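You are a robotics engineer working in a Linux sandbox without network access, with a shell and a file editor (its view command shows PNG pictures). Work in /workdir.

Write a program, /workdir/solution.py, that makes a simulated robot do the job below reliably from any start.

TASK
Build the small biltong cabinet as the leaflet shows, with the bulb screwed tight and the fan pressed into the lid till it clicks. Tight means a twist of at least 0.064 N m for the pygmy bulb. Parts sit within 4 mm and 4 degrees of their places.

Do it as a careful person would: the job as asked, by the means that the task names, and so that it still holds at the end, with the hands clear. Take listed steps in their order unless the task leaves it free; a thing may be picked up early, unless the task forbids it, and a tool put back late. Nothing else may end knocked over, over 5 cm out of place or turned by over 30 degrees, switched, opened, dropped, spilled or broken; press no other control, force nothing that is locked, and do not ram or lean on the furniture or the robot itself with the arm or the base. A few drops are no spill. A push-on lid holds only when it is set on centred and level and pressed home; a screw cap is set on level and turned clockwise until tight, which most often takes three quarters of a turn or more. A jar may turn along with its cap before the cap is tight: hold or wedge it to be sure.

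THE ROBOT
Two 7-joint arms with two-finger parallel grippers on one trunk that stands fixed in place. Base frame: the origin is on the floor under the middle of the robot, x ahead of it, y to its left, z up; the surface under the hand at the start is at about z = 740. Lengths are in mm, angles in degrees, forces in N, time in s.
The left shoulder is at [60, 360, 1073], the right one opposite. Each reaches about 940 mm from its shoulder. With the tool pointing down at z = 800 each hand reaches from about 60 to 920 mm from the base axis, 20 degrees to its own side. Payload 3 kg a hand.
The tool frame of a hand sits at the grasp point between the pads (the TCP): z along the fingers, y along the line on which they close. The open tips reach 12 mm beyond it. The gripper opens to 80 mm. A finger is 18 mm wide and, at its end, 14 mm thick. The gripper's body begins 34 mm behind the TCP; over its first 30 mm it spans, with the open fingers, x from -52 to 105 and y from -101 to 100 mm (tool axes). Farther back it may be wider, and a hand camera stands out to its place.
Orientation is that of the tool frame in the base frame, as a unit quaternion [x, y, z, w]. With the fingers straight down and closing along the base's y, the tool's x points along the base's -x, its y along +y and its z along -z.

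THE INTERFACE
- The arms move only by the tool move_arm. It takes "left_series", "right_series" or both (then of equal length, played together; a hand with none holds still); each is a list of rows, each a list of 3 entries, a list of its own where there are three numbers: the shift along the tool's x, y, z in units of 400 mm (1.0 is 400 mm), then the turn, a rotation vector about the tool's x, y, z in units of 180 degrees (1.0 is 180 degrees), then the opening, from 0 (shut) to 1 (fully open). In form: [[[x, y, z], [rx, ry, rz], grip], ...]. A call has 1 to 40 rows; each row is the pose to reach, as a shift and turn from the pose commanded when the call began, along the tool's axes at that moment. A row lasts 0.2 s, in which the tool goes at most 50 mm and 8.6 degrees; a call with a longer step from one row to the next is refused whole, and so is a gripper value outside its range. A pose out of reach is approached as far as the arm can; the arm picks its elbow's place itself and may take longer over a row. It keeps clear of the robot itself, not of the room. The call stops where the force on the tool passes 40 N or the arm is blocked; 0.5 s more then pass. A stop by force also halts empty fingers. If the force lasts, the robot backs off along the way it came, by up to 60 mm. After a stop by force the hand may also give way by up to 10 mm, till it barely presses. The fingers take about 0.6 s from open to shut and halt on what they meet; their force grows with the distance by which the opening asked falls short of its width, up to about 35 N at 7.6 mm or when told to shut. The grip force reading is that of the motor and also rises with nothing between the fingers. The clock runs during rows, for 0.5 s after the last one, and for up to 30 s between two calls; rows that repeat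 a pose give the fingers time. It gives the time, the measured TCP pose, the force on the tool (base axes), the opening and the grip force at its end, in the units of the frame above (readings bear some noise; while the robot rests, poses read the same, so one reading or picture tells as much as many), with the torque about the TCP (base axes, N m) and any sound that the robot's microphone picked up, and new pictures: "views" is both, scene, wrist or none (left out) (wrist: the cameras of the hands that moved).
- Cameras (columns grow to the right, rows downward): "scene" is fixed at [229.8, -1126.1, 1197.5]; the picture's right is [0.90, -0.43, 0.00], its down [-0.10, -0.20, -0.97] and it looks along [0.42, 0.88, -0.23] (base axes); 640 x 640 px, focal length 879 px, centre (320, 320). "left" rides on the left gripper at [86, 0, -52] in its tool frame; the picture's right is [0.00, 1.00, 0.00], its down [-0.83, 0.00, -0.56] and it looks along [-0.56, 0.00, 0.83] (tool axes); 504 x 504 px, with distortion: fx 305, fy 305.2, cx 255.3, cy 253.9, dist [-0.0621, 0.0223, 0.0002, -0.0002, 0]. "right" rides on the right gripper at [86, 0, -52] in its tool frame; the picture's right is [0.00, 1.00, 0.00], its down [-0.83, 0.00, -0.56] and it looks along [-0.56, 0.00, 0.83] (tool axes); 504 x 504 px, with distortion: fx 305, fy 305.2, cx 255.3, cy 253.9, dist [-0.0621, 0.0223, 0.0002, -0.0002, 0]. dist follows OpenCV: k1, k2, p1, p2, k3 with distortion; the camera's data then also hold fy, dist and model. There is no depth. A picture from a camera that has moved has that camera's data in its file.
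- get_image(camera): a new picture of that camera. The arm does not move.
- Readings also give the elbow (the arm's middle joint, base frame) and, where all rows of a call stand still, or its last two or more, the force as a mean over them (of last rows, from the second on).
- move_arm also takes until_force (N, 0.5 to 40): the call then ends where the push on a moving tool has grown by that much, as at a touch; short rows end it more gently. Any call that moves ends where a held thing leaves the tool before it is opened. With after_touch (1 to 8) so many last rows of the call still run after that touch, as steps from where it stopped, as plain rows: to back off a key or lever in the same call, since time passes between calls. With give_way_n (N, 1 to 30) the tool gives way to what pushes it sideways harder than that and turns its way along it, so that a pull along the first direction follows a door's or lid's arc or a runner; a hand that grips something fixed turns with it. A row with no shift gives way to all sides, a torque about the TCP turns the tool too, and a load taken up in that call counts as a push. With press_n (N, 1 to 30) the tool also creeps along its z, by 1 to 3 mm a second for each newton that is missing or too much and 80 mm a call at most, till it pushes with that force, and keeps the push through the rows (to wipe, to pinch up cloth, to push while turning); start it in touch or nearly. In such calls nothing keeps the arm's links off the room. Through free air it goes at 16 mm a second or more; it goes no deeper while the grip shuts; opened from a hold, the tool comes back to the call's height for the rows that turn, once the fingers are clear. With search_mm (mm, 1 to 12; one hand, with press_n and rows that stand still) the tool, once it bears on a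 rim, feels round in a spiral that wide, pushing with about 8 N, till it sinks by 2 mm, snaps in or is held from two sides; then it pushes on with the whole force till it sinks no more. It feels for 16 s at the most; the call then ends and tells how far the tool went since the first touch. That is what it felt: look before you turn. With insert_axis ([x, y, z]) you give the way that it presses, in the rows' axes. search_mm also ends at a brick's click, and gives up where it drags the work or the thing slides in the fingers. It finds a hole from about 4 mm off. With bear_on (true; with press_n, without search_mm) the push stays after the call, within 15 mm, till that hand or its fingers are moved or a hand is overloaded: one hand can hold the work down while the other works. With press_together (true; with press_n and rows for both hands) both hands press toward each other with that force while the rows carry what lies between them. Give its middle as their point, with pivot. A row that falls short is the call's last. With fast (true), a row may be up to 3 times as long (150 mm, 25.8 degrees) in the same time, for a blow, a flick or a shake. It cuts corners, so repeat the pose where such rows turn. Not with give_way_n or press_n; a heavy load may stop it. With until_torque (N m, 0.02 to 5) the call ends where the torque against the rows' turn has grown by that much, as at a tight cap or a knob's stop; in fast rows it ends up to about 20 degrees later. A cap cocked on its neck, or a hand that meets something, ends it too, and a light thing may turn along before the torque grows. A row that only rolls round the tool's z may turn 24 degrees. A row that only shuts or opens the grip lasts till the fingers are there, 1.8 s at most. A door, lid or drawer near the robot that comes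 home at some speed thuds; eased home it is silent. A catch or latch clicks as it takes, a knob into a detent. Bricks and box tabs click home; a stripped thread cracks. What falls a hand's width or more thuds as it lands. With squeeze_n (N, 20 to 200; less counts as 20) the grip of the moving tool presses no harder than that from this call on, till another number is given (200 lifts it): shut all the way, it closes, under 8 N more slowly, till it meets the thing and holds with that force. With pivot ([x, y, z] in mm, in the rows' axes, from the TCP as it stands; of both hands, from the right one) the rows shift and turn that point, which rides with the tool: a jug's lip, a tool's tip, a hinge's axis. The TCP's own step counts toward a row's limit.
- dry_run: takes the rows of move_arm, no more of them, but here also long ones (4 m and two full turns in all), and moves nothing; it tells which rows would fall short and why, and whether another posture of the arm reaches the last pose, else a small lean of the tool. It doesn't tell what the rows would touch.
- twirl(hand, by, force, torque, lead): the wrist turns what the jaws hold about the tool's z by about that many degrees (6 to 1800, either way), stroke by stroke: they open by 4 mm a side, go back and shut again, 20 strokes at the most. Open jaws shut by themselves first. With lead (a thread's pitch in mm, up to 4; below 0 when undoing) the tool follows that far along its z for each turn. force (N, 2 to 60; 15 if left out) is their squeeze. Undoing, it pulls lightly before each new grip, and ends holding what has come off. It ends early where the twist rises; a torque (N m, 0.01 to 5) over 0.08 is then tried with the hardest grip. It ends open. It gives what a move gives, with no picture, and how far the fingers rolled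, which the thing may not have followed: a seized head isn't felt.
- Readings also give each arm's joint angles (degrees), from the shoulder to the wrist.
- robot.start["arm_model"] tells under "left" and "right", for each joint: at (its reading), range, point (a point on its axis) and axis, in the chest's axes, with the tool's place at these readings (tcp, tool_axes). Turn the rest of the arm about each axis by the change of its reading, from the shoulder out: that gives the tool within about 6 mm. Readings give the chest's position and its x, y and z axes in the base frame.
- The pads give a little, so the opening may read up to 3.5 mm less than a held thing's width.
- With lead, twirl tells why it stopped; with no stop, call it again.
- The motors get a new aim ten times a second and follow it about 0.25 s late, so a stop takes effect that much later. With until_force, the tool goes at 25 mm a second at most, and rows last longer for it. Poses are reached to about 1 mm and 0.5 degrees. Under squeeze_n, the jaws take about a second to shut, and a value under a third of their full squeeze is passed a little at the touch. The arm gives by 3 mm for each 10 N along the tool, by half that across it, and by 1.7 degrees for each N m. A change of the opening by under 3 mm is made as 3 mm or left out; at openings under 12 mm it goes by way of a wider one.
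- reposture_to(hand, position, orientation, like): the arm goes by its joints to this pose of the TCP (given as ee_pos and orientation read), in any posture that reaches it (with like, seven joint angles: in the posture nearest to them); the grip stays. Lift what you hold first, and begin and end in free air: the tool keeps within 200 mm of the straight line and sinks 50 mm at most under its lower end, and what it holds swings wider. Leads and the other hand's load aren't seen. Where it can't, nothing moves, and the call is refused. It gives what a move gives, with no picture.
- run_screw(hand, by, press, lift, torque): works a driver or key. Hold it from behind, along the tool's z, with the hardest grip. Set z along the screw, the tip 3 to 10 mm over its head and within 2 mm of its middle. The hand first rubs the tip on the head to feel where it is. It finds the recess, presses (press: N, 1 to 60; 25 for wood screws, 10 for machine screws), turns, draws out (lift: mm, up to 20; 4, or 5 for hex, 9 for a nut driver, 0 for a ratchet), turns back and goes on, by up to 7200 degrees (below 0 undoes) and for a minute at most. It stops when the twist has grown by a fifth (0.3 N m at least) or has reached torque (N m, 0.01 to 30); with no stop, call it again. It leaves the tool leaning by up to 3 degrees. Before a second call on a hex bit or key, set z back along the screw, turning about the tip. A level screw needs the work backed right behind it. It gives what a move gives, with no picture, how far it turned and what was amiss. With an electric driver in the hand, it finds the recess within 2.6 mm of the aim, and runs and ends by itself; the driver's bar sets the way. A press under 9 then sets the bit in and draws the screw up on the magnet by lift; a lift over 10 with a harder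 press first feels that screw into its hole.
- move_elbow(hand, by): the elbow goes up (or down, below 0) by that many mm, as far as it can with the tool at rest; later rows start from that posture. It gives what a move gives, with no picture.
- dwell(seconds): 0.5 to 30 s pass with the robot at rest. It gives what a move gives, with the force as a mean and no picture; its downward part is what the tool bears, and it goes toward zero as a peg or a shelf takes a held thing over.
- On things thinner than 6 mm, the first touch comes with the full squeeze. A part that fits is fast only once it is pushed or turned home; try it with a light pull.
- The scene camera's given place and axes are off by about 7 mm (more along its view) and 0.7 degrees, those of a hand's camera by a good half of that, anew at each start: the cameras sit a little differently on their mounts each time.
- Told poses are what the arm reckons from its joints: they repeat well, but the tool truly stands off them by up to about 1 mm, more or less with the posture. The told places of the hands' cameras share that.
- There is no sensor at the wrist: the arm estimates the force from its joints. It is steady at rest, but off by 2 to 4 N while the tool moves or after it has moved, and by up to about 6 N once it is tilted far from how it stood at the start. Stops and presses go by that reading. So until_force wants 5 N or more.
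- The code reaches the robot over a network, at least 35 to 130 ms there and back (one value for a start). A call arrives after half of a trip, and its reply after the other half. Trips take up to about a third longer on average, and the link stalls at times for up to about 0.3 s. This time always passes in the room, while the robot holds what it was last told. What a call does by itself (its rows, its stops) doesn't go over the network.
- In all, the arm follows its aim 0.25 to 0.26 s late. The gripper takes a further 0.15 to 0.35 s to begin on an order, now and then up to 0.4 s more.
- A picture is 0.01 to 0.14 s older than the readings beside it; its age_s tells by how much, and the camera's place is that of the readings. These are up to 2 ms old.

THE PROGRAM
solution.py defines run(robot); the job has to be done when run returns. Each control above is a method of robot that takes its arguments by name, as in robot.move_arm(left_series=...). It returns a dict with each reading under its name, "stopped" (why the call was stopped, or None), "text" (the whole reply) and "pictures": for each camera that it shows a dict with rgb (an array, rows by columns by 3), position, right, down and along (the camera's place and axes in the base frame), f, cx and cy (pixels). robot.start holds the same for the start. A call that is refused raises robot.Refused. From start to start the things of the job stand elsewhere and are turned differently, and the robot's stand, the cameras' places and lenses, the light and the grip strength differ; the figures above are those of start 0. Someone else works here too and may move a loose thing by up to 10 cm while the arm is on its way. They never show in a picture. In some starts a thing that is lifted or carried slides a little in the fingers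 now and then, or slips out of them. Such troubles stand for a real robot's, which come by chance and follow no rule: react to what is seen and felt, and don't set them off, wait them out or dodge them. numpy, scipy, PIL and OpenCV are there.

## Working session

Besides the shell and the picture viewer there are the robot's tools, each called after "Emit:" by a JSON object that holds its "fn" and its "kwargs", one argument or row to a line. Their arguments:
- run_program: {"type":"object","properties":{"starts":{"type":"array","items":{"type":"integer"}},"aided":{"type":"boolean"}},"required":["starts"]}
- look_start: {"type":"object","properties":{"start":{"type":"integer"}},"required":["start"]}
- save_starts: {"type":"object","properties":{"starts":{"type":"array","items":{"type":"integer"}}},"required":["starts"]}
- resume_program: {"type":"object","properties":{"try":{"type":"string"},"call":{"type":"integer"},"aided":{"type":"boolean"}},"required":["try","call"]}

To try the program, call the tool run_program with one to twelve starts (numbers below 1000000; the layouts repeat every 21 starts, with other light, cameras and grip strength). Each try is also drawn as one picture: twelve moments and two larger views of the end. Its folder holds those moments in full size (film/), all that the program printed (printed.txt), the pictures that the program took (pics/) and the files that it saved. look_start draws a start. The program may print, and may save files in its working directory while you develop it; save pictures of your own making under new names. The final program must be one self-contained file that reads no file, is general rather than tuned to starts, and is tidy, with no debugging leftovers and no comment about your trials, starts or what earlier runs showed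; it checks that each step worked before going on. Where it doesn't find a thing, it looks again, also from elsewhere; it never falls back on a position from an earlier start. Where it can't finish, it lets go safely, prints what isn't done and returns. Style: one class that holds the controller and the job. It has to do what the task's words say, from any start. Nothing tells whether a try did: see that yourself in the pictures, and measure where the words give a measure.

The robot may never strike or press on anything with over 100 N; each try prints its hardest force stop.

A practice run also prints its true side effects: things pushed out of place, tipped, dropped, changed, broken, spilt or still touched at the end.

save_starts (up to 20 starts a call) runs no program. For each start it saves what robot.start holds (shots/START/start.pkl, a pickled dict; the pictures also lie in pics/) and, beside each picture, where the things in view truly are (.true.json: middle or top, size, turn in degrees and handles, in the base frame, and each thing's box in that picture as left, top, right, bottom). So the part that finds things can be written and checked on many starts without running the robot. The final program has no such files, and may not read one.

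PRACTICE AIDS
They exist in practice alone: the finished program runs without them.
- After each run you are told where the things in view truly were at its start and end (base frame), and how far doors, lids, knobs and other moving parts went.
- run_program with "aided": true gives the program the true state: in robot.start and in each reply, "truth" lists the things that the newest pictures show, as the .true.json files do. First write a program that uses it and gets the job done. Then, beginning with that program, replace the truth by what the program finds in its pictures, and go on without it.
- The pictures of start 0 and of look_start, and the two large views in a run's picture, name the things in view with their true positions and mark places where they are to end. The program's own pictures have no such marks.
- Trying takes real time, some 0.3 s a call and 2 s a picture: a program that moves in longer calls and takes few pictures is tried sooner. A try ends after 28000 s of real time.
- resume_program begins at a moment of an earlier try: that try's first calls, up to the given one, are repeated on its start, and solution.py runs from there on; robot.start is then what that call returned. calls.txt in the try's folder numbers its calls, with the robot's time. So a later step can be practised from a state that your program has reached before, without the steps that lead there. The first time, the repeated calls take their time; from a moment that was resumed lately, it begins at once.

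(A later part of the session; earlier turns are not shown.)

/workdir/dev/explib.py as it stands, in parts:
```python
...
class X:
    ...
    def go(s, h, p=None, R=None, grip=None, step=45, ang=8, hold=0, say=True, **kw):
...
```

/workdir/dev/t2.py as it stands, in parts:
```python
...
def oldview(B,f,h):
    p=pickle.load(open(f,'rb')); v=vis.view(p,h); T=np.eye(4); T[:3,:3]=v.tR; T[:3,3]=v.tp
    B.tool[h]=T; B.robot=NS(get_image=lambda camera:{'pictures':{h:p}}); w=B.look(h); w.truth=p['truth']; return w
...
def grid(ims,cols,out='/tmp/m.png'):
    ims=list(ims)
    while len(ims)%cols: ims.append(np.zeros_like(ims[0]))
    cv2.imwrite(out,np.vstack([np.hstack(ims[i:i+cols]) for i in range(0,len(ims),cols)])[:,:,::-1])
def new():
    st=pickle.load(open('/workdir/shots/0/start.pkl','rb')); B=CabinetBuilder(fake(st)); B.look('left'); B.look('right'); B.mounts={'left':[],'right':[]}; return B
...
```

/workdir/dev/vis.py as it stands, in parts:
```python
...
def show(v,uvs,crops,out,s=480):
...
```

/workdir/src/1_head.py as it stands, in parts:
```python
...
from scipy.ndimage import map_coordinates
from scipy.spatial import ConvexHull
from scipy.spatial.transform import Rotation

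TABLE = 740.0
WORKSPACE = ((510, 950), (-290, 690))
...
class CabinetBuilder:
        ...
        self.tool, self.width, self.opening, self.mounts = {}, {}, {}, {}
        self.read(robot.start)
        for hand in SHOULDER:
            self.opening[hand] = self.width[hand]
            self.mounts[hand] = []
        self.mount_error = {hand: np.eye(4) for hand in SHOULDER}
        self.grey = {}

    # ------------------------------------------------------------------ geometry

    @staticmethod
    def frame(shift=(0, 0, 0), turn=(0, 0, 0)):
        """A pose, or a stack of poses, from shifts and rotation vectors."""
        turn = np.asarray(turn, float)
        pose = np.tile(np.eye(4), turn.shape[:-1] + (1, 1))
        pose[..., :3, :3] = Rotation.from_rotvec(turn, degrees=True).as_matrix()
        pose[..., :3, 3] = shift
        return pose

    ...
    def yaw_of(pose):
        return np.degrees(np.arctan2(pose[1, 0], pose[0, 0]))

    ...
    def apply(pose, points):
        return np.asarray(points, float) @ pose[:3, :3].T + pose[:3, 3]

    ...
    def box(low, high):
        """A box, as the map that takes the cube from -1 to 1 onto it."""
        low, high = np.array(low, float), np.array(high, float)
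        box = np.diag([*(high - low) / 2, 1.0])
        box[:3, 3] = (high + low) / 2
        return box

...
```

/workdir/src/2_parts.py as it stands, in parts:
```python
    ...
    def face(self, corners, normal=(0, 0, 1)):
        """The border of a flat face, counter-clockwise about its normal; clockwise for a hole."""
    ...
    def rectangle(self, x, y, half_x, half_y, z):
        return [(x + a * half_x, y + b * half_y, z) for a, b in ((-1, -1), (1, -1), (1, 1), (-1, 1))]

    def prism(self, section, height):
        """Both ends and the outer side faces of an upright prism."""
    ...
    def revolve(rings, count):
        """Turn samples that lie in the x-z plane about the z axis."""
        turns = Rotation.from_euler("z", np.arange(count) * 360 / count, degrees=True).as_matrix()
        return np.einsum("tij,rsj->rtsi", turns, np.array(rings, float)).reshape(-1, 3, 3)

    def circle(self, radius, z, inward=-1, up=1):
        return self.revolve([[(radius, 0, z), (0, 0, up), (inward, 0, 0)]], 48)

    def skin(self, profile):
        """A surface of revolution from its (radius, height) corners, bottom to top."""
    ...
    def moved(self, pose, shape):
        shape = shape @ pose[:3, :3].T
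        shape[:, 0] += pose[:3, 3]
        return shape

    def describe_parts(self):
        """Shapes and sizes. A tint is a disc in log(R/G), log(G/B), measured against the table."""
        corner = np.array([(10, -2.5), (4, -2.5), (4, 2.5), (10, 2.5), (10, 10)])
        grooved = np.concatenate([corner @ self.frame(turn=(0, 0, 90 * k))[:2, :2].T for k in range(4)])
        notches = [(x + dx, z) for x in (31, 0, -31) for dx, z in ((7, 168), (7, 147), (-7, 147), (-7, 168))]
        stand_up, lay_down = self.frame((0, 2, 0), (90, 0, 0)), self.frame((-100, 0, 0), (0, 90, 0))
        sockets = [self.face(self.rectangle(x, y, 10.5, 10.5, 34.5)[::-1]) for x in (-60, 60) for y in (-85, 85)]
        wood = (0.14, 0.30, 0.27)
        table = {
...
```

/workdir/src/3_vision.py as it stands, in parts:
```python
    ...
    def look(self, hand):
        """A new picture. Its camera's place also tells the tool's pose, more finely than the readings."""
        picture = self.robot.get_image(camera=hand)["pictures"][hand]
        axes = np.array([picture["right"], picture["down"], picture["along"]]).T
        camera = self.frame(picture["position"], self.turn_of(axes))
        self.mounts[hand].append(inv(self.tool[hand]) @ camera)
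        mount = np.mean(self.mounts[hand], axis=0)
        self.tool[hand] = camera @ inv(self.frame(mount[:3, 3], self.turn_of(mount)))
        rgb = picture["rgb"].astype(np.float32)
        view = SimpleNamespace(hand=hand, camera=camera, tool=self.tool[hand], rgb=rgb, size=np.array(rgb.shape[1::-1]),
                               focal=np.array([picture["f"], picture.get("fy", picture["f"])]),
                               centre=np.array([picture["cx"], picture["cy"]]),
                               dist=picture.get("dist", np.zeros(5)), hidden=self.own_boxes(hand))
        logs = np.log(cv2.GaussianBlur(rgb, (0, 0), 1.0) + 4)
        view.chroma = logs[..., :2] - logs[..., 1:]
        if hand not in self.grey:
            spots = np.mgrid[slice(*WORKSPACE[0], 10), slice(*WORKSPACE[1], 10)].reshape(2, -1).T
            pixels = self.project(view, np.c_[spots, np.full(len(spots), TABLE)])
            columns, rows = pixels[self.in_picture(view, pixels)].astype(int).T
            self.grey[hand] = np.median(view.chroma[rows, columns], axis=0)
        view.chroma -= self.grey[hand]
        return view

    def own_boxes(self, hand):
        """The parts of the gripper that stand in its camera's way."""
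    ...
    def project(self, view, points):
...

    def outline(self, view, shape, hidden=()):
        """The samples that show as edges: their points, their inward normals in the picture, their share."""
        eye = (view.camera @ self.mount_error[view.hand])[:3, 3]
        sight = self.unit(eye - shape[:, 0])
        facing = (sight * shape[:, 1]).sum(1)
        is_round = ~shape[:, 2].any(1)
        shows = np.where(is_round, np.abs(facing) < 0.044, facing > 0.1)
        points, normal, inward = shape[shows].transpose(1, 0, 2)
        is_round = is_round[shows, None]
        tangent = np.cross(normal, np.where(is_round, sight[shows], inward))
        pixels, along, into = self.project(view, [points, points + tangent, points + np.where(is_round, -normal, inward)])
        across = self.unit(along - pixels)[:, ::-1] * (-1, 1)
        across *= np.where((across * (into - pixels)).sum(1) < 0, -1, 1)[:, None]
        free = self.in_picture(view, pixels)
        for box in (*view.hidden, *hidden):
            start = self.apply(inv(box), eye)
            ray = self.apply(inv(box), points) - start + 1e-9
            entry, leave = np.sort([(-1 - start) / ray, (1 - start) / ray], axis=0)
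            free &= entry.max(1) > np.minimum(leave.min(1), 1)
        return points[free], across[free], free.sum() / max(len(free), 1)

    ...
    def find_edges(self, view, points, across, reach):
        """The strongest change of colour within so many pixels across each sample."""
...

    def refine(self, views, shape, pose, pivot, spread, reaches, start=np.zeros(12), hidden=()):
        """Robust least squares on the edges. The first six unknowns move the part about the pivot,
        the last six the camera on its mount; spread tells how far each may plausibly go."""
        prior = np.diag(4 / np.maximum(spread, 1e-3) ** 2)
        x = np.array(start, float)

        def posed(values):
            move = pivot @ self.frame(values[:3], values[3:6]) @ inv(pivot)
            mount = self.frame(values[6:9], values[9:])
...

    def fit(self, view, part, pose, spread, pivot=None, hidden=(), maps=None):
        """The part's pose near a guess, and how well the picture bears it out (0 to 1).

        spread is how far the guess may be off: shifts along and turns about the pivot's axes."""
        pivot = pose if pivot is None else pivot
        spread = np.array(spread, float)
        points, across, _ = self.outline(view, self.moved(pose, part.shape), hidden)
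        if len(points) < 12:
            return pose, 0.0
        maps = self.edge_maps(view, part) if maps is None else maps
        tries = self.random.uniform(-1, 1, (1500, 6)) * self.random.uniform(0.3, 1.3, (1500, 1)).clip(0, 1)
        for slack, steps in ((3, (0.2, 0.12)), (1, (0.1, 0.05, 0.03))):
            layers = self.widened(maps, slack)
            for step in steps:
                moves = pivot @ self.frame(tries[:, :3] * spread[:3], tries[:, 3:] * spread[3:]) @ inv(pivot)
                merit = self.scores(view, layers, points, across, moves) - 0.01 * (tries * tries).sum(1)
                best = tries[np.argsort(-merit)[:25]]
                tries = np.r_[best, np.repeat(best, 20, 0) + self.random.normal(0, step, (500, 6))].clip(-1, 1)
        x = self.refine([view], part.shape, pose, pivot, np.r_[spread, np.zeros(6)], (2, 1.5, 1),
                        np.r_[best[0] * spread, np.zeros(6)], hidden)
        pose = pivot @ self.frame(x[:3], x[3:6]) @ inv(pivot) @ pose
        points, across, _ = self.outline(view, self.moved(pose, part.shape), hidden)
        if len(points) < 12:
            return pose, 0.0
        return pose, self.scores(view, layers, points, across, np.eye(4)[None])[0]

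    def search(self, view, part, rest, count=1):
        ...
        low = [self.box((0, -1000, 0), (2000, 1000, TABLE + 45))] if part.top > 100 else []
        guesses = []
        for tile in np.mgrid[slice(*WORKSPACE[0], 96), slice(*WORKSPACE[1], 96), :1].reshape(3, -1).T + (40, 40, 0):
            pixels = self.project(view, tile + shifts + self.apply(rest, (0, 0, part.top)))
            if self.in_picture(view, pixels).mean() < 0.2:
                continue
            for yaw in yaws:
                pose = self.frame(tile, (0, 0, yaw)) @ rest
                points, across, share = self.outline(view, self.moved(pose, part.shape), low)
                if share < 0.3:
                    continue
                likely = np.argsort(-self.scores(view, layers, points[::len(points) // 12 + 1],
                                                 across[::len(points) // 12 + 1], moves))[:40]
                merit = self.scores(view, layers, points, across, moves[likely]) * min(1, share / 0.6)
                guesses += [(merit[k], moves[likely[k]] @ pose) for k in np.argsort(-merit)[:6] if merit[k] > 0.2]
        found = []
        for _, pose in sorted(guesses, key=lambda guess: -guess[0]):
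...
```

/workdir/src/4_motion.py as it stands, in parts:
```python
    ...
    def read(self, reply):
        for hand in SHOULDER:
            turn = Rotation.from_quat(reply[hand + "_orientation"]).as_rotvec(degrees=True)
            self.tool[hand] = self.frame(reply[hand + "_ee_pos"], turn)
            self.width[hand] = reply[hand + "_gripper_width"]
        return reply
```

View /tmp/m.png

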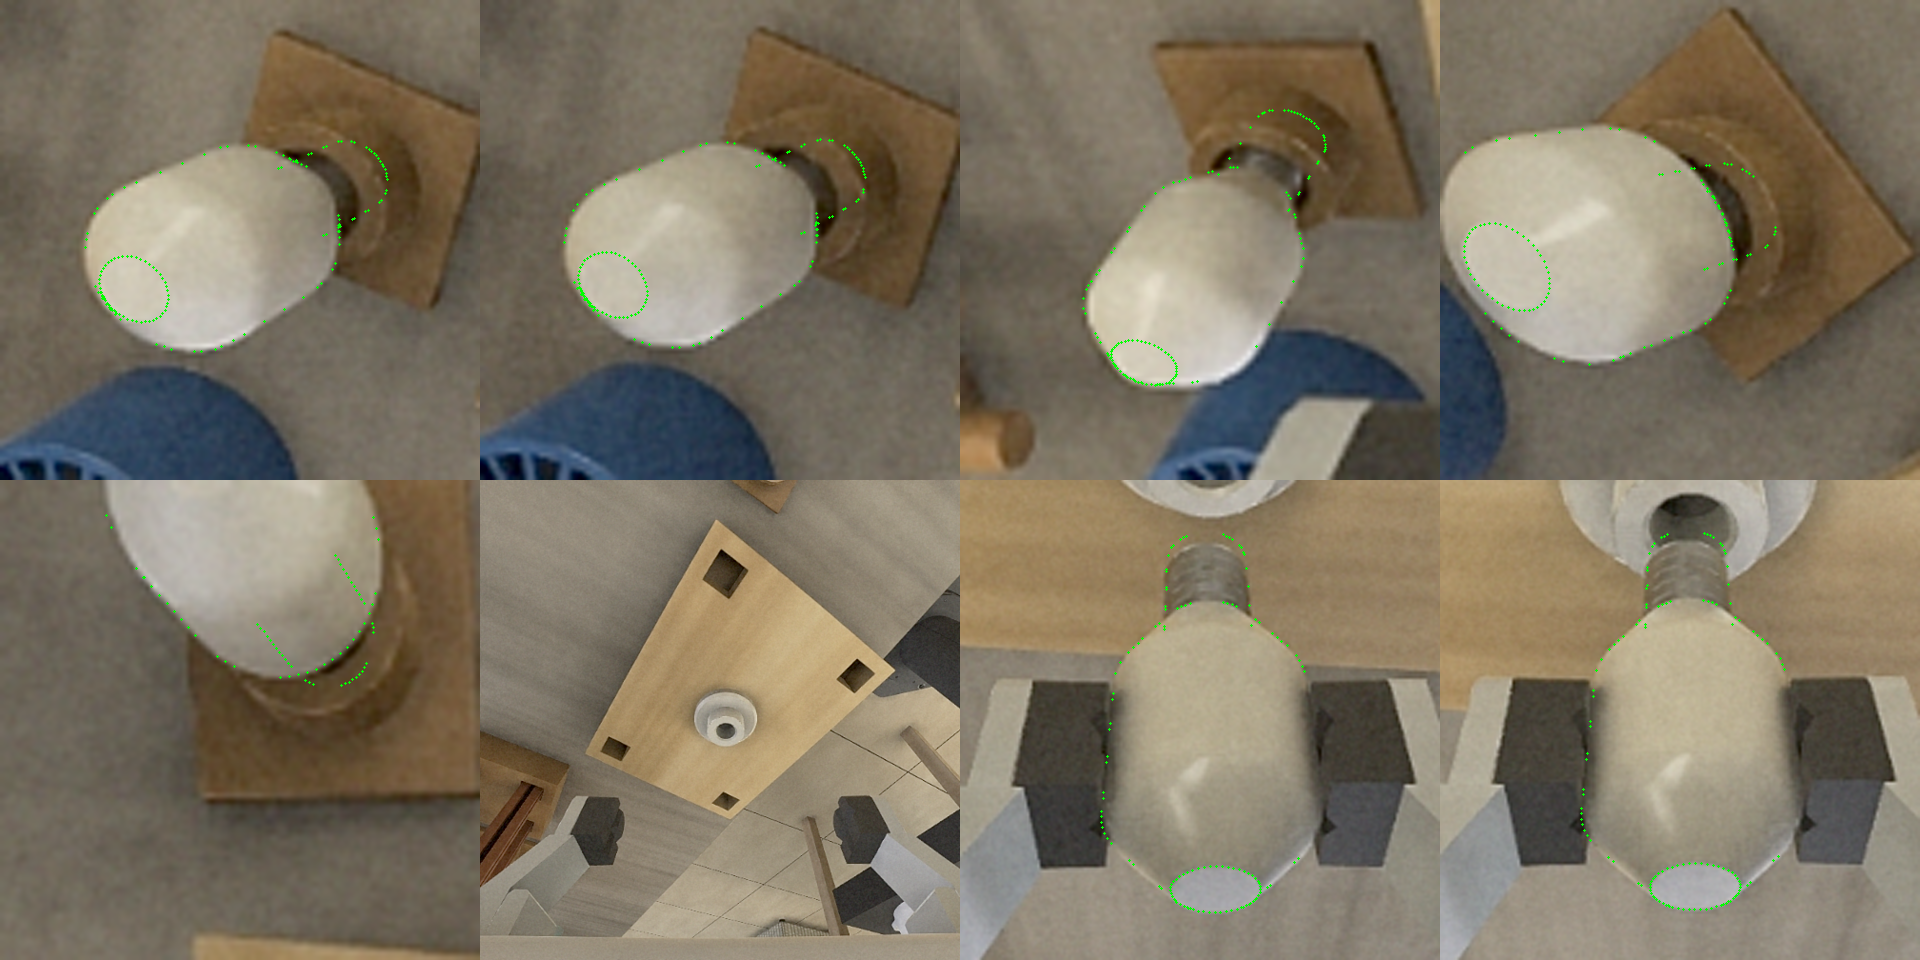

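```bash
cd /workdir/src; python3 - <<'E'
import re
s=open('2_parts.py').read()
s=s.replace("from scipy.spatial import ConvexHull\n","")
s=s.replace("return self.revolve([[(radius, 0, z), (0, 0, up), (inward, 0, 0)]], 48)","return self.revolve([[(radius, 0, z), (0, 0, 1), (inward, 0, 0)]], int(2.4 * radius))").replace("def circle(self, radius, z, inward=-1, up=1):","def circle(self, radius, z, inward=-1):")
s=s[:s.index("    def describe_parts")]+'''    def describe_shapes(self):
        corner = np.array([(10, -2.5), (4, -2.5), (4, 2.5), (10, 2.5), (10, 10)])
        grooved = np.concatenate([corner @ self.frame(turn=(0, 0, 90 * k))[:2, :2].T for k in range(4)])
        post_top = self.face(np.c_[grooved, np.full(len(grooved), 195)])
        notches = [(x + dx, z) for x in (31, 0, -31) for dx, z in ((7, 168), (7, 147), (-7, 147), (-7, 168))]
        stand_up, lay_down = self.frame((0, 2, 0), (90, 0, 0)), self.frame((-100, 0, 0), (0, 90, 0))
        shapes = {
            "base": [self.face(self.rectangle(0, 0, 81, 106, 34.5))]
                    + [self.face(self.rectangle(x, y, 10.5, 10.5, 34.5)[::-1]) for x, y in SOCKETS],
            "bulb": [self.skin([(0, 17.5), (7.8, 17.5), (13.25, 26.8), (13.25, 46.7), (5, 55), (0, 55)]),
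                     self.circle(5, 55)],
            "shield": [self.circle(28.1, 69)],
            "post": [self.prism(grooved, 195)],
            "post top": [post_top],
            "frame": [self.moved(self.frame((x, y, 10)), post_top) for x, y in SOCKETS],
            "end panel": [self.moved(stand_up, self.prism([(-55, 0), (55, 0), (55, 168), *notches, (-55, 168)], 4))],
            "clear panel": [self.moved(stand_up, self.prism([(-80, 0), (80, 0), (80, 168), (-80, 168)], 4))],
            "rod": [self.moved(lay_down, self.skin([(0, 0), (6, 0), (6, 200), (0, 200)]))],
            "lid": [self.face(self.rectangle(0, 0, 81, 106, 15.5)), self.circle(26.5, 32), self.circle(23.5, 32, 1),
                    self.skin([(26.5, 16), (26.5, 32)])],
            "fan": [self.circle(23, 32), self.skin([(0, 0), (23, 0), (23, 32)])],
        }
        return {name: np.concatenate(pieces) for name, pieces in shapes.items()}

    def describe_parts(self):
        parts = {}
        for name, shape in self.describe_shapes().items():
            part = parts[name] = SimpleNamespace(name=name, shape=shape, **LOOKS[name], **HANDLING.get(name, {}))
            x, y, low, part.top = part.size
            part.box = self.box((-x, -y, low), (x, y, part.top))
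        return parts

    def pad_borders(self, hand):
        """The edges of the black finger pads that a hand's own camera sees, in the tool frame."""
        y, samples = self.width[hand] / 2 + 9.2, []
        for s in (-1, 1):
            samples += [[(9, s * y, z), (1, 0, 0), (0, -s, 0)] for z in np.linspace(-4, 9, 10)]
            samples += [[(9, s * (y - dy), 10.1), (1, 0, 0), (0, 0, -1)] for dy in np.linspace(1, 7, 10)]
            samples += [[(-9, s * (y - dy), -5.3), (0, 0, -1), (1, 0, 0)] for dy in np.linspace(2, 7, 10)]
        return np.array(samples, float)

'''
open('2_parts.py','w').write(s)

s=open('1_head.py').read()
s=s.replace("from scipy.spatial import ConvexHull\n","")
a=s.index("TABLE = 740.0"); b=s.index("    # ------------------------------------------------------------------ geometry")
s=s[:a]+'''# The robot and its workspace.
TABLE = 740.0
WORKSPACE = ((510, 950), (-290, 690))
SHOULDER = {"left": np.array([60, 360, 1073.0]), "right": np.array([60, -360, 1073.0])}
ROLL_MIDDLE = {"left": -45, "right": 45}
FINGERS_DOWN = np.diag([-1.0, 1.0, -1.0, 1.0])
PARKED = {"left": (400, 550, 1050), "right": (420, -400, 1050)}
TRAVEL_HEIGHT = 1025
SITE = (598, 160)
SIDING = (560, -150)
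VIEWPOINTS = [("right", (640, -90, 1040), 0), ("left", (620, 210, 1060), 0), ("left", (650, 480, 1060), 0),
              ("right", (600, 30, 1060), 30), ("right", (720, -170, 1030), 20), ("left", (700, 150, 1040), -30),
              ("left", (720, 420, 1060), 50), ("left", (500, 380, 1060), 0), ("right", (500, -100, 1040), 0)]
EDGE_DIRECTIONS = 16

# The cabinet, in the frame of its base.
SOCKETS = [(60, -85), (60, 85), (-60, -85), (-60, 85)]

# size: half length, half width, bottom and top. symmetry: the turn that leaves it the same, 0 if round.
# tint: a disc in log(R/G), log(G/B), measured against the table. rest: its height as it is laid out.
# sure: how well a picture must bear it out.
WOOD, RED = (0.14, 0.30, 0.27), (0.55, 0.4, 0.5)
LOOKS = {
    "base": dict(size=(81, 106, 0, 57), symmetry=180, tint=WOOD, rest=0, sure=0.56),
    "bulb": dict(size=(13.3, 13.3, 0, 55), symmetry=0, tint=(-0.03, 0, 0.25), rest=4, sure=0.55),
    "shield": dict(size=(28, 28, 0, 77), symmetry=0, tint=(-0.05, -0.1, 0.4), rest=0, sure=0.62),
    "post": dict(size=(10, 10, 0, 195), symmetry=90, tint=RED, rest=6, sure=0.45),
    "post top": dict(size=(10, 10, 0, 195), symmetry=90, tint=RED, rest=10, sure=0.4),
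    "frame": dict(size=(70, 95, 0, 205), symmetry=180, tint=RED, rest=0, sure=0.4),
    "end panel": dict(size=(55, 2, 0, 168), symmetry=180, tint=WOOD, rest=8, sure=0.45),
    "clear panel": dict(size=(80, 2, 0, 168), symmetry=180, tint=(-0.4, -0.1, 0.36), rest=8, sure=0.4),
    "rod": dict(size=(100, 6, -6, 6), symmetry=180, tint=(0.3, 0.45, 0.33), rest=24, sure=0.7),
    "lid": dict(size=(81, 106, 0, 32), symmetry=180, tint=(0.1, 0.22, 0.35), rest=0, sure=0.6),
    "fan": dict(size=(23, 23, 0, 32), symmetry=0, tint=(-0.55, -0.65, 0.6), rest=0, sure=0.5),
}

# grip: the grasp point's offset towards the camera, and its height. width, opening: the jaws on it and around it.
# yaws: the hand's heading at the pick and at the seat, against the line from its shoulder and the cabinet.
# lean: the tool axis about which the hand may lean to reach it, and how far.
# play: how far it may shift and turn in the fingers (across the camera's side, across the jaws, up).
# depth: how far it sinks in from first engaging. tolerance: how well it has to be lined up.
HANDLING = {
    "base": dict(hands=("left", "right"), grip=(0, 57), width=27.5, opening=60, squeeze=200, yaws=(0, 0),
                 lean=(1, 50), play=(4, 1, 4, 1, 5, 12), depth=0, tolerance=5),
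    "bulb": dict(hands=("right",), grip=(0, 42), width=26.5, opening=48, squeeze=20, yaws=(0, 20),
                 lean=(1, 0), play=(1, 0.7, 5, 0, 3, 0), depth=13, tolerance=0.7),
    "shield": dict(hands=("right", "left"), grip=(0, 63), width=56.2, opening=80, squeeze=20, yaws=(180, None),
                   lean=(1, 50), play=(4, 1, 6, 0, 5, 0), depth=52, tolerance=0.8),
    "post": dict(hands=("left",), grip=(0, 172.5), width=20.2, opening=44, squeeze=200, yaws=(0, 0),
                 lean=(0, 0), play=(4, 0.8, 8, 0.6, 4, 0.8), depth=24.5, tolerance=0.5),
    "end panel": dict(hands=("left",), grip=(15.5, 145.5), width=4, opening=28, squeeze=200, yaws=(80, 0),
                      lean=(0, 9), play=(5, 0.5, 8, 0.2, 4, 0.3), depth=170, tolerance=0.6),
    "clear panel": dict(hands=("left",), grip=(45, 145.5), width=4, opening=28, squeeze=200, yaws=(80, -90),
                        lean=(0, 9), play=(5, 0.5, 8, 0.2, 4, 0.3), depth=170, tolerance=0.6),
    "rod": dict(hands=("right",), grip=(20, 2.5), width=10.8, opening=19, squeeze=200, yaws=(70, 90),
                lean=(1, 0), play=(8, 0.6, 2.5, 0, 4, 0.6), depth=21, tolerance=0.9),
    "lid": dict(hands=("right",), grip=(0, 31.5), width=53.2, opening=80, squeeze=200, yaws=(0, 10),
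                lean=(1, 50), play=(3, 1, 3, 0.6, 3, 12), depth=8, tolerance=1.0),
    "fan": dict(hands=("right",), grip=(0, 29), width=44.8, opening=66, squeeze=200, yaws=(0, 30),
                lean=(1, 30), play=(2, 0.8, 3, 0, 4, 0), depth=15, tolerance=0.6),
}


class CabinetBuilder:
    """Finds the parts with the hand cameras, and puts them together with both arms."""

    def __init__(self, robot):
        self.robot = robot
        self.random = np.random.default_rng(0)
        self.parts = self.describe_parts()
        self.tool, self.width = {}, {}
        self.read(robot.start)
        self.opening = {hand: min(width, 80) for hand, width in self.width.items()}
        self.mounts = {hand: [] for hand in SHOULDER}
        self.mount_error = {hand: np.eye(4) for hand in SHOULDER}
        self.grey = {}
        self.loose = {name: [] for name in HANDLING}
        self.load = None
        self.cabinet = None
        self.built = []

'''+s[b:]
open('1_head.py','w').write(s)

s=open('3_vision.py').read()
s=s.replace('''        shows = np.where(is_round, np.abs(facing) < 0.044, facing > 0.1)
''','''        beside_grazing_face = np.abs((sight * shape[:, 2]).sum(1) + 0.025) < 0.025
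        shows = np.where(is_round, np.abs(facing) < 0.044, (facing > 0.1) & ~beside_grazing_face)
''')
s=s.replace("        for box in (*view.hidden, *hidden):","        for box in hidden:").replace("np.minimum(leave.min(1), 1)","np.minimum(leave.min(1), 0.99)").replace("def outline(self, view, shape, hidden=()):","def outline(self, view, shape, hidden):")
s=s.replace("hidden=self.own_boxes(hand))","gripper=self.own_boxes(hand))")
a=s.index("    def refine("); b=s.index("    def fit(")
s=s[:a]+'''    def refine(self, sights, pivot, spread, reaches, start):
        """Robust least squares on edges. A sight is (view, shape, boxes that hide it, whether it may move).

        Six unknowns move the shapes about the pivot and six more the camera on its mount;
        spread tells how far each may plausibly go."""
        prior = np.diag(4 / np.maximum(spread, 1e-3) ** 2)
        x = np.array(start, float)

        def posed(values):
            move = pivot @ self.frame(values[:3], values[3:6]) @ inv(pivot)
            mount = self.frame(values[6:9], values[9:])
            return [(SimpleNamespace(**{**vars(view), "camera": view.camera @ mount}), move if moves else np.eye(4))
                    for view, _, _, moves in sights]

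        def misses(values):
            return np.concatenate([((self.project(view, self.apply(move, points)) - edges) * across).sum(1)
                                   for (view, move), (points, across, edges, _) in zip(posed(values), matches)])

        for reach in reaches:
            matches = []
            for (view, move), (_, shape, hidden, _) in zip(posed(x), sights):
                points, across, _ = self.outline(view, self.moved(move, shape), hidden)
                matches.append((self.apply(inv(move), points), across, *self.find_edges(view, points, across, reach)))
            miss, strength = misses(x), np.concatenate([match[3] for match in matches])
            slopes = np.stack([(misses(x + step) - miss) / 0.01 for step in np.eye(12) * 0.01], 1)
            change = np.zeros(12)
            for scale in np.geomspace(reach, max(0.4, reach / 8), 6):
                weight = 4 * strength / (1 + ((miss + slopes @ change) / scale) ** 2) ** 2
                change = -np.linalg.solve(slopes.T @ (slopes * weight[:, None]) + prior,
                                          slopes.T @ (weight * miss) + prior @ x)
            x += change
        return x

'''+s[b:]
s=s.replace('''        spread = np.array(spread, float)
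''','''        spread, hidden = np.array(spread, float), [*view.gripper, *hidden]
''')
s=s.replace('''self.refine([view], part.shape, pose, pivot, np.r_[spread, np.zeros(6)], (2, 1.5, 1),
                        np.r_[best[0] * spread, np.zeros(6)], hidden)''','''self.refine([(view, self.moved(pose, part.shape), hidden, True)], pivot, np.r_[spread, np.zeros(6)],
                        (2, 1.5, 1), np.r_[best[0] * spread, np.zeros(6)])''')
s=s.replace("self.outline(view, self.moved(pose, part.shape), low)","self.outline(view, self.moved(pose, part.shape), view.gripper + low)")
open('3_vision.py','w').write(s)
E
cat > /workdir/dev/t6.py <<'E'
from t2 import *
B=new(); V={}
for h,n,k in(('left','cl',11),('right','cr',9)):
    V[h]=[oldview(B,f'/workdir/runs/005_start0/x_{n}{i}.pkl',h) for i in range(k)]
    p=B.parts['base']; P=B.frame((610.5,170.5,740),(0,0,-5.3)); print(B.width)
    for sub in (range(k),[0,2,3,4,5,6],[0,1,2,5,6,7,8],[0,2,5,6,8,9,10] if k>9 else [0,2,4,5,6,8],[1,3,4,5,6,7]):
        S=[(V[h][i],B.moved(P,p.shape),V[h][i].gripper,True) for i in sub]; sp=np.array([10,10,2,0,0,3,8,8,8,1.5,1.5,1.5])
        x=B.refine(S,P,sp,(8,5,3,2),np.zeros(12))
        S+=[(V[h][i],B.moved(V[h][i].tool,B.pad_borders(h)),[],False) for i in sub]
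        x=B.refine(S,P,sp,(6,4,3,2,1.5),x); print(h,list(sub),B.apply(P,x[:3]),round(x[5]+B.yaw_of(P),2),x[6:])
    B.mount_error[h]=B.frame(x[6:9],x[9:])
ims=[]
for h in V:
    v=V[h][0]; pts,a,_=B.outline(v,B.moved(v.tool,B.pad_borders(h)),[]); uv=B.project(v,pts)
    e,w=B.find_edges(v,pts,a,3); print(((uv-e)*a).sum(1).reshape(-1,10).mean(1))
    ims+=[vis.show(v,[uv],[(*uv[k:k+30].mean(0),55)],None) for k in(0,30)]
grid(ims,4)
E
cd /workdir/dev; python3 t6.py
```

```text
{'left': 79.9, 'right': 79.9}
left [0, 1, 2, 3, 4, 5, 6, 7, 8, 9, 10] [610.24 170.5  739.79] -5.2 [-2.18 -0.82  1.46 -0.19  0.2  -0.25]
left [0, 2, 3, 4, 5, 6] [610.28 170.41 739.76] -5.31 [-2.   -0.8   1.45 -0.17  0.15 -0.17]
left [0, 1, 2, 5, 6, 7, 8] [610.28 170.44 739.77] -5.17 [-2.21 -0.85  1.47 -0.21  0.2  -0.28]
left [0, 2, 5, 6, 8, 9, 10] [610.32 170.44 739.73] -5.26 [-1.98 -0.83  1.47 -0.2   0.12 -0.2 ]
left [1, 3, 4, 5, 6, 7] [610.24 170.45 739.93] -5.4 [-1.87 -0.93  1.52 -0.22  0.13 -0.1 ]
{'left': 79.9, 'right': 79.9}
right [0, 1, 2, 3, 4, 5, 6, 7, 8] [611.52 170.66 739.7 ] -5.07 [-1.2   3.08 -3.78 -0.1   0.37  0.12]
right [0, 2, 3, 4, 5, 6] [611.48 170.64 739.63] -5.02 [-1.31  3.11 -3.79 -0.09  0.41  0.08]
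right [0, 1, 2, 5, 6, 7, 8] [611.57 170.66 739.72] -5.09 [-1.12  3.07 -3.77 -0.11  0.34  0.13]
right [0, 2, 4, 5, 6, 8] [611.48 170.63 739.66] -5.04 [-1.24  3.12 -3.79 -0.09  0.39  0.1 ]
right [1, 3, 4, 5, 6, 7] [611.48 170.65 739.41] -5.58 [-0.36  2.85 -3.55 -0.12  0.17  0.58]
[ 0.09 -0.03 -0.73 -0.   -1.35 -0.01]
[ 0.09  0.01 -1.78 -0.07 -1.86 -0.08]
```

View /tmp/m.png

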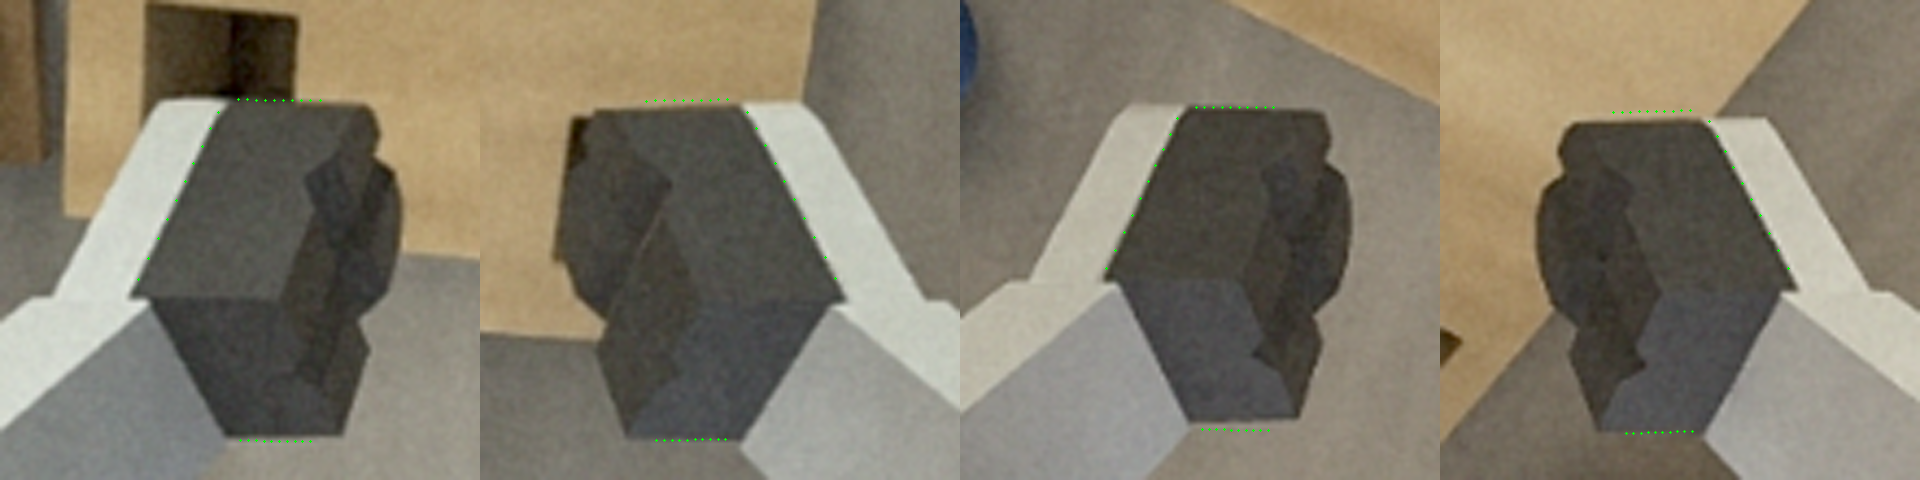

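```bash
cd /workdir/dev; cat > t7.py <<'E'
from t2 import *
from scipy.optimize import least_squares
def pads(w,g):
    y,samples=w/2+g[0],[]
    for s in(-1,1):
        samples += [[(9, s * y, z), (1, 0, 0), (0, -s, 0)] for z in np.linspace(-4, 8.5, 10)]
        samples += [[(9, s * (y - dy), g[1]), (1, 0, 0), (0, 0, -1)] for dy in np.linspace(1, 7, 10)]
        samples += [[(-9, s * (y - dy), g[2]), (0, 0, -1), (1, 0, 0)] for dy in np.linspace(2, 7, 10)]
    return np.array(samples,float)
def padfit(B,V,w):
    g=np.array([9.2,10,-5.])
    for reach in(5,3,2):
        M=[]
        for v in V:
            pts=B.moved(v.tool,pads(w,g)); P,a,_=B.outline(v,pts,[]); M.append((a,*B.find_edges(v,P,a,reach)))
        f=lambda g:np.concatenate([((B.project(v,B.moved(v.tool,pads(w,g))[:,0])-e)*a).sum(1)*k for v,(a,e,k) in zip(V,M)])
        g=least_squares(f,g,loss='soft_l1',f_scale=1).x
    return g,np.median(f(g).reshape(len(V),6,10),axis=(0,2))
if __name__=='__main__':
  for run in('004','005'):
    B=new()
    for h,n,k in(('left','cl',11),('right','cr',9)):
        V=[oldview(B,f'/workdir/runs/{run}_start0/x_{n}{i}.pkl',h) for i in range(k)]
        p=B.parts['base']; P,q=B.fit(V[1],p,B.frame((610.5,170.5,740),(0,0,-3)),(12,12,1,0,0,8))
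        x=B.refine([(v,B.moved(P,p.shape),v.gripper,True) for v in V],P,np.array([10,10,2,0,0,3,8,8,8,1.5,1.5,1.5]),(8,5,3,2,1.5),np.zeros(12))
        B.mount_error[h]=B.frame(x[6:9],x[9:]); print(run,h,x[6:],*padfit(B,V,79.9))
E
python3 t7.py
```

```text
004 left [-2.52  1.99  0.73  0.35  0.64 -0.26] [ 8.5  10.66 -3.67] [-1.01  0.    0.    1.22 -0.    0.  ]
004 right [-0.31  5.23 -0.69  1.1  -0.24  0.65] [ 8.56 10.38 -3.37] [ 0.06  0.89 -0.54  0.   -0.84  0.47]
005 left [-2.26 -0.98  1.26 -0.24  0.22 -0.17] [ 9.36  9.74 -5.33] [ 0.37  0.36 -0.26 -0.43 -0.37  0.3 ]
005 right [-0.24  2.24 -3.5  -0.25  0.17  0.25] [ 9.43 10.19 -4.59] [-1.29  0.21 -0.02  1.36 -0.19  0.03]
```

```bash
cd /workdir; ls; ls src dev runs; cat src/1_head.py
```

```text
dev
pics
runs
shots
solution.py
src
start0
tools_list.py
dev:
__pycache__
cam.py
e1.py
e10.py
e11.py
e12.py
e13.py
e14.py
e15.py
e2.py
e3.py
e4.py
e5.py
e6.py
e7.py
e8.py
e9.py
explib.py
fitlib.py
mont.py
t1.py
t2.py
t3.py
t4.py
t5.py
t6.py
t7.py
vis.py

runs:
002_start0
003_start0
004_start0
005_start0
006_start0
007_start0
008_start0
009_start0
010_start0
011_start0
012_start0
013_start0
014_start0
015_start0
016_start0
017_start0
018_start0
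019_start0
020_start0

src:
1_head.py
2_parts.py
3_vision.py
4_motion.py
"""Build the small biltong cabinet: base, bulb, shield, posts, panels, rods, lid and fan.

Lengths are in mm and angles in degrees. A pose is a 4 x 4 matrix in the robot's base frame.
A part's own frame has its origin in the middle of its foot and z up; a rod's lies on its axis.
"""
from types import SimpleNamespace

import cv2
import numpy as np
from numpy.linalg import inv, norm
from scipy.ndimage import map_coordinates
from scipy.spatial.transform import Rotation

# The robot and its workspace.
TABLE = 740.0
WORKSPACE = ((510, 950), (-290, 690))
SHOULDER = {"left": np.array([60, 360, 1073.0]), "right": np.array([60, -360, 1073.0])}
ROLL_MIDDLE = {"left": -45, "right": 45}
FINGERS_DOWN = np.diag([-1.0, 1.0, -1.0, 1.0])
PARKED = {"left": (400, 550, 1050), "right": (420, -400, 1050)}
TRAVEL_HEIGHT = 1025
SITE = (598, 160)
SIDING = (560, -150)
VIEWPOINTS = [("right", (640, -90, 1040), 0), ("left", (620, 210, 1060), 0), ("left", (650, 480, 1060), 0),
              ("right", (600, 30, 1060), 30), ("right", (720, -170, 1030), 20), ("left", (700, 150, 1040), -30),
              ("left", (720, 420, 1060), 50), ("left", (500, 380, 1060), 0), ("right", (500, -100, 1040), 0)]
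EDGE_DIRECTIONS = 16

# The cabinet, in the frame of its base.
SOCKETS = [(60, -85), (60, 85), (-60, -85), (-60, 85)]

# size: half length, half width, bottom and top. symmetry: the turn that leaves it the same, 0 if round.
# tint: a disc in log(R/G), log(G/B), measured against the table. rest: its height as it is laid out.
# sure: how well a picture must bear it out.
WOOD, RED = (0.14, 0.30, 0.27), (0.55, 0.4, 0.5)
LOOKS = {
    "base": dict(size=(81, 106, 0, 57), symmetry=180, tint=WOOD, rest=0, sure=0.56),
    "bulb": dict(size=(13.3, 13.3, 0, 55), symmetry=0, tint=(-0.03, 0, 0.25), rest=4, sure=0.55),
    "shield": dict(size=(28, 28, 0, 77), symmetry=0, tint=(-0.05, -0.1, 0.4), rest=0, sure=0.62),
    "post": dict(size=(10, 10, 0, 195), symmetry=90, tint=RED, rest=6, sure=0.45),
    "post top": dict(size=(10, 10, 0, 195), symmetry=90, tint=RED, rest=10, sure=0.4),
    "frame": dict(size=(70, 95, 0, 205), symmetry=180, tint=RED, rest=0, sure=0.4),
    "end panel": dict(size=(55, 2, 0, 168), symmetry=180, tint=WOOD, rest=8, sure=0.45),
    "clear panel": dict(size=(80, 2, 0, 168), symmetry=180, tint=(-0.4, -0.1, 0.36), rest=8, sure=0.4),
    "rod": dict(size=(100, 6, -6, 6), symmetry=180, tint=(0.3, 0.45, 0.33), rest=24, sure=0.7),
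    "lid": dict(size=(81, 106, 0, 32), symmetry=180, tint=(0.1, 0.22, 0.35), rest=0, sure=0.6),
    "fan": dict(size=(23, 23, 0, 32), symmetry=0, tint=(-0.55, -0.65, 0.6), rest=0, sure=0.5),
}

# grip: the grasp point's offset towards the camera, and its height. width, opening: the jaws on it and around it.
# yaws: the hand's heading at the pick and at the seat, against the line from its shoulder and the cabinet.
# lean: the tool axis about which the hand may lean to reach it, and how far.
# play: how far it may shift and turn in the fingers (across the camera's side, across the jaws, up).
# depth: how far it sinks in from first engaging. tolerance: how well it has to be lined up.
HANDLING = {
    "base": dict(hands=("left", "right"), grip=(0, 57), width=27.5, opening=60, squeeze=200, yaws=(0, 0),
                 lean=(1, 50), play=(4, 1, 4, 1, 5, 12), depth=0, tolerance=5),
    "bulb": dict(hands=("right",), grip=(0, 42), width=26.5, opening=48, squeeze=20, yaws=(0, 20),
                 lean=(1, 0), play=(1, 0.7, 5, 0, 3, 0), depth=13, tolerance=0.7),
    "shield": dict(hands=("right", "left"), grip=(0, 63), width=56.2, opening=80, squeeze=20, yaws=(180, None),
                   lean=(1, 50), play=(4, 1, 6, 0, 5, 0), depth=52, tolerance=0.8),
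    "post": dict(hands=("left",), grip=(0, 172.5), width=20.2, opening=44, squeeze=200, yaws=(0, 0),
                 lean=(0, 0), play=(4, 0.8, 8, 0.6, 4, 0.8), depth=24.5, tolerance=0.5),
    "end panel": dict(hands=("left",), grip=(15.5, 145.5), width=4, opening=28, squeeze=200, yaws=(80, 0),
                      lean=(0, 9), play=(5, 0.5, 8, 0.2, 4, 0.3), depth=170, tolerance=0.6),
    "clear panel": dict(hands=("left",), grip=(45, 145.5), width=4, opening=28, squeeze=200, yaws=(80, -90),
                        lean=(0, 9), play=(5, 0.5, 8, 0.2, 4, 0.3), depth=170, tolerance=0.6),
    "rod": dict(hands=("right",), grip=(20, 2.5), width=10.8, opening=19, squeeze=200, yaws=(70, 90),
                lean=(1, 0), play=(8, 0.6, 2.5, 0, 4, 0.6), depth=21, tolerance=0.9),
    "lid": dict(hands=("right",), grip=(0, 31.5), width=53.2, opening=80, squeeze=200, yaws=(0, 10),
                lean=(1, 50), play=(3, 1, 3, 0.6, 3, 12), depth=8, tolerance=1.0),
    "fan": dict(hands=("right",), grip=(0, 29), width=44.8, opening=66, squeeze=200, yaws=(0, 30),
                lean=(1, 30), play=(2, 0.8, 3, 0, 4, 0), depth=15, tolerance=0.6),
}


class CabinetBuilder:
    """Finds the parts with the hand cameras, and puts them together with both arms."""

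    def __init__(self, robot):
        self.robot = robot
        self.random = np.random.default_rng(0)
        self.parts = self.describe_parts()
        self.tool, self.width = {}, {}
        self.read(robot.start)
        self.opening = {hand: min(width, 80) for hand, width in self.width.items()}
        self.mounts = {hand: [] for hand in SHOULDER}
        self.mount_error = {hand: np.eye(4) for hand in SHOULDER}
        self.grey = {}
        self.loose = {name: [] for name in HANDLING}
        self.load = None
        self.cabinet = None
        self.built = []

    # ------------------------------------------------------------------ geometry

    @staticmethod
    def frame(shift=(0, 0, 0), turn=(0, 0, 0)):
        """A pose, or a stack of poses, from shifts and rotation vectors."""
        turn = np.asarray(turn, float)
        pose = np.tile(np.eye(4), turn.shape[:-1] + (1, 1))
        pose[..., :3, :3] = Rotation.from_rotvec(turn, degrees=True).as_matrix()
        pose[..., :3, 3] = shift
        return pose

    @staticmethod
    def turn_of(pose):
        return Rotation.from_matrix(pose[:3, :3]).as_rotvec(degrees=True)

    @staticmethod
    def yaw_of(pose):
        return np.degrees(np.arctan2(pose[1, 0], pose[0, 0]))

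    @staticmethod
    def apply(pose, points):
        return np.asarray(points, float) @ pose[:3, :3].T + pose[:3, 3]

    @staticmethod
    def unit(vectors):
        return vectors / np.maximum(norm(vectors, axis=-1, keepdims=True), 1e-9)

    @staticmethod
    def box(low, high):
        """A box, as the map that takes the cube from -1 to 1 onto it."""
        low, high = np.array(low, float), np.array(high, float)
        box = np.diag([*(high - low) / 2, 1.0])
        box[:3, 3] = (high + low) / 2
        return box

    def outside(self, box, points):
        """How far points lie from a box; zero inside it."""
        excess = np.maximum(np.abs(self.apply(inv(box), points)) - 1, 0)
        return norm(excess * norm(box[:3, :3], axis=0), axis=-1)

    def raised(self, pose, height):
        return self.frame((0, 0, height)) @ pose
```

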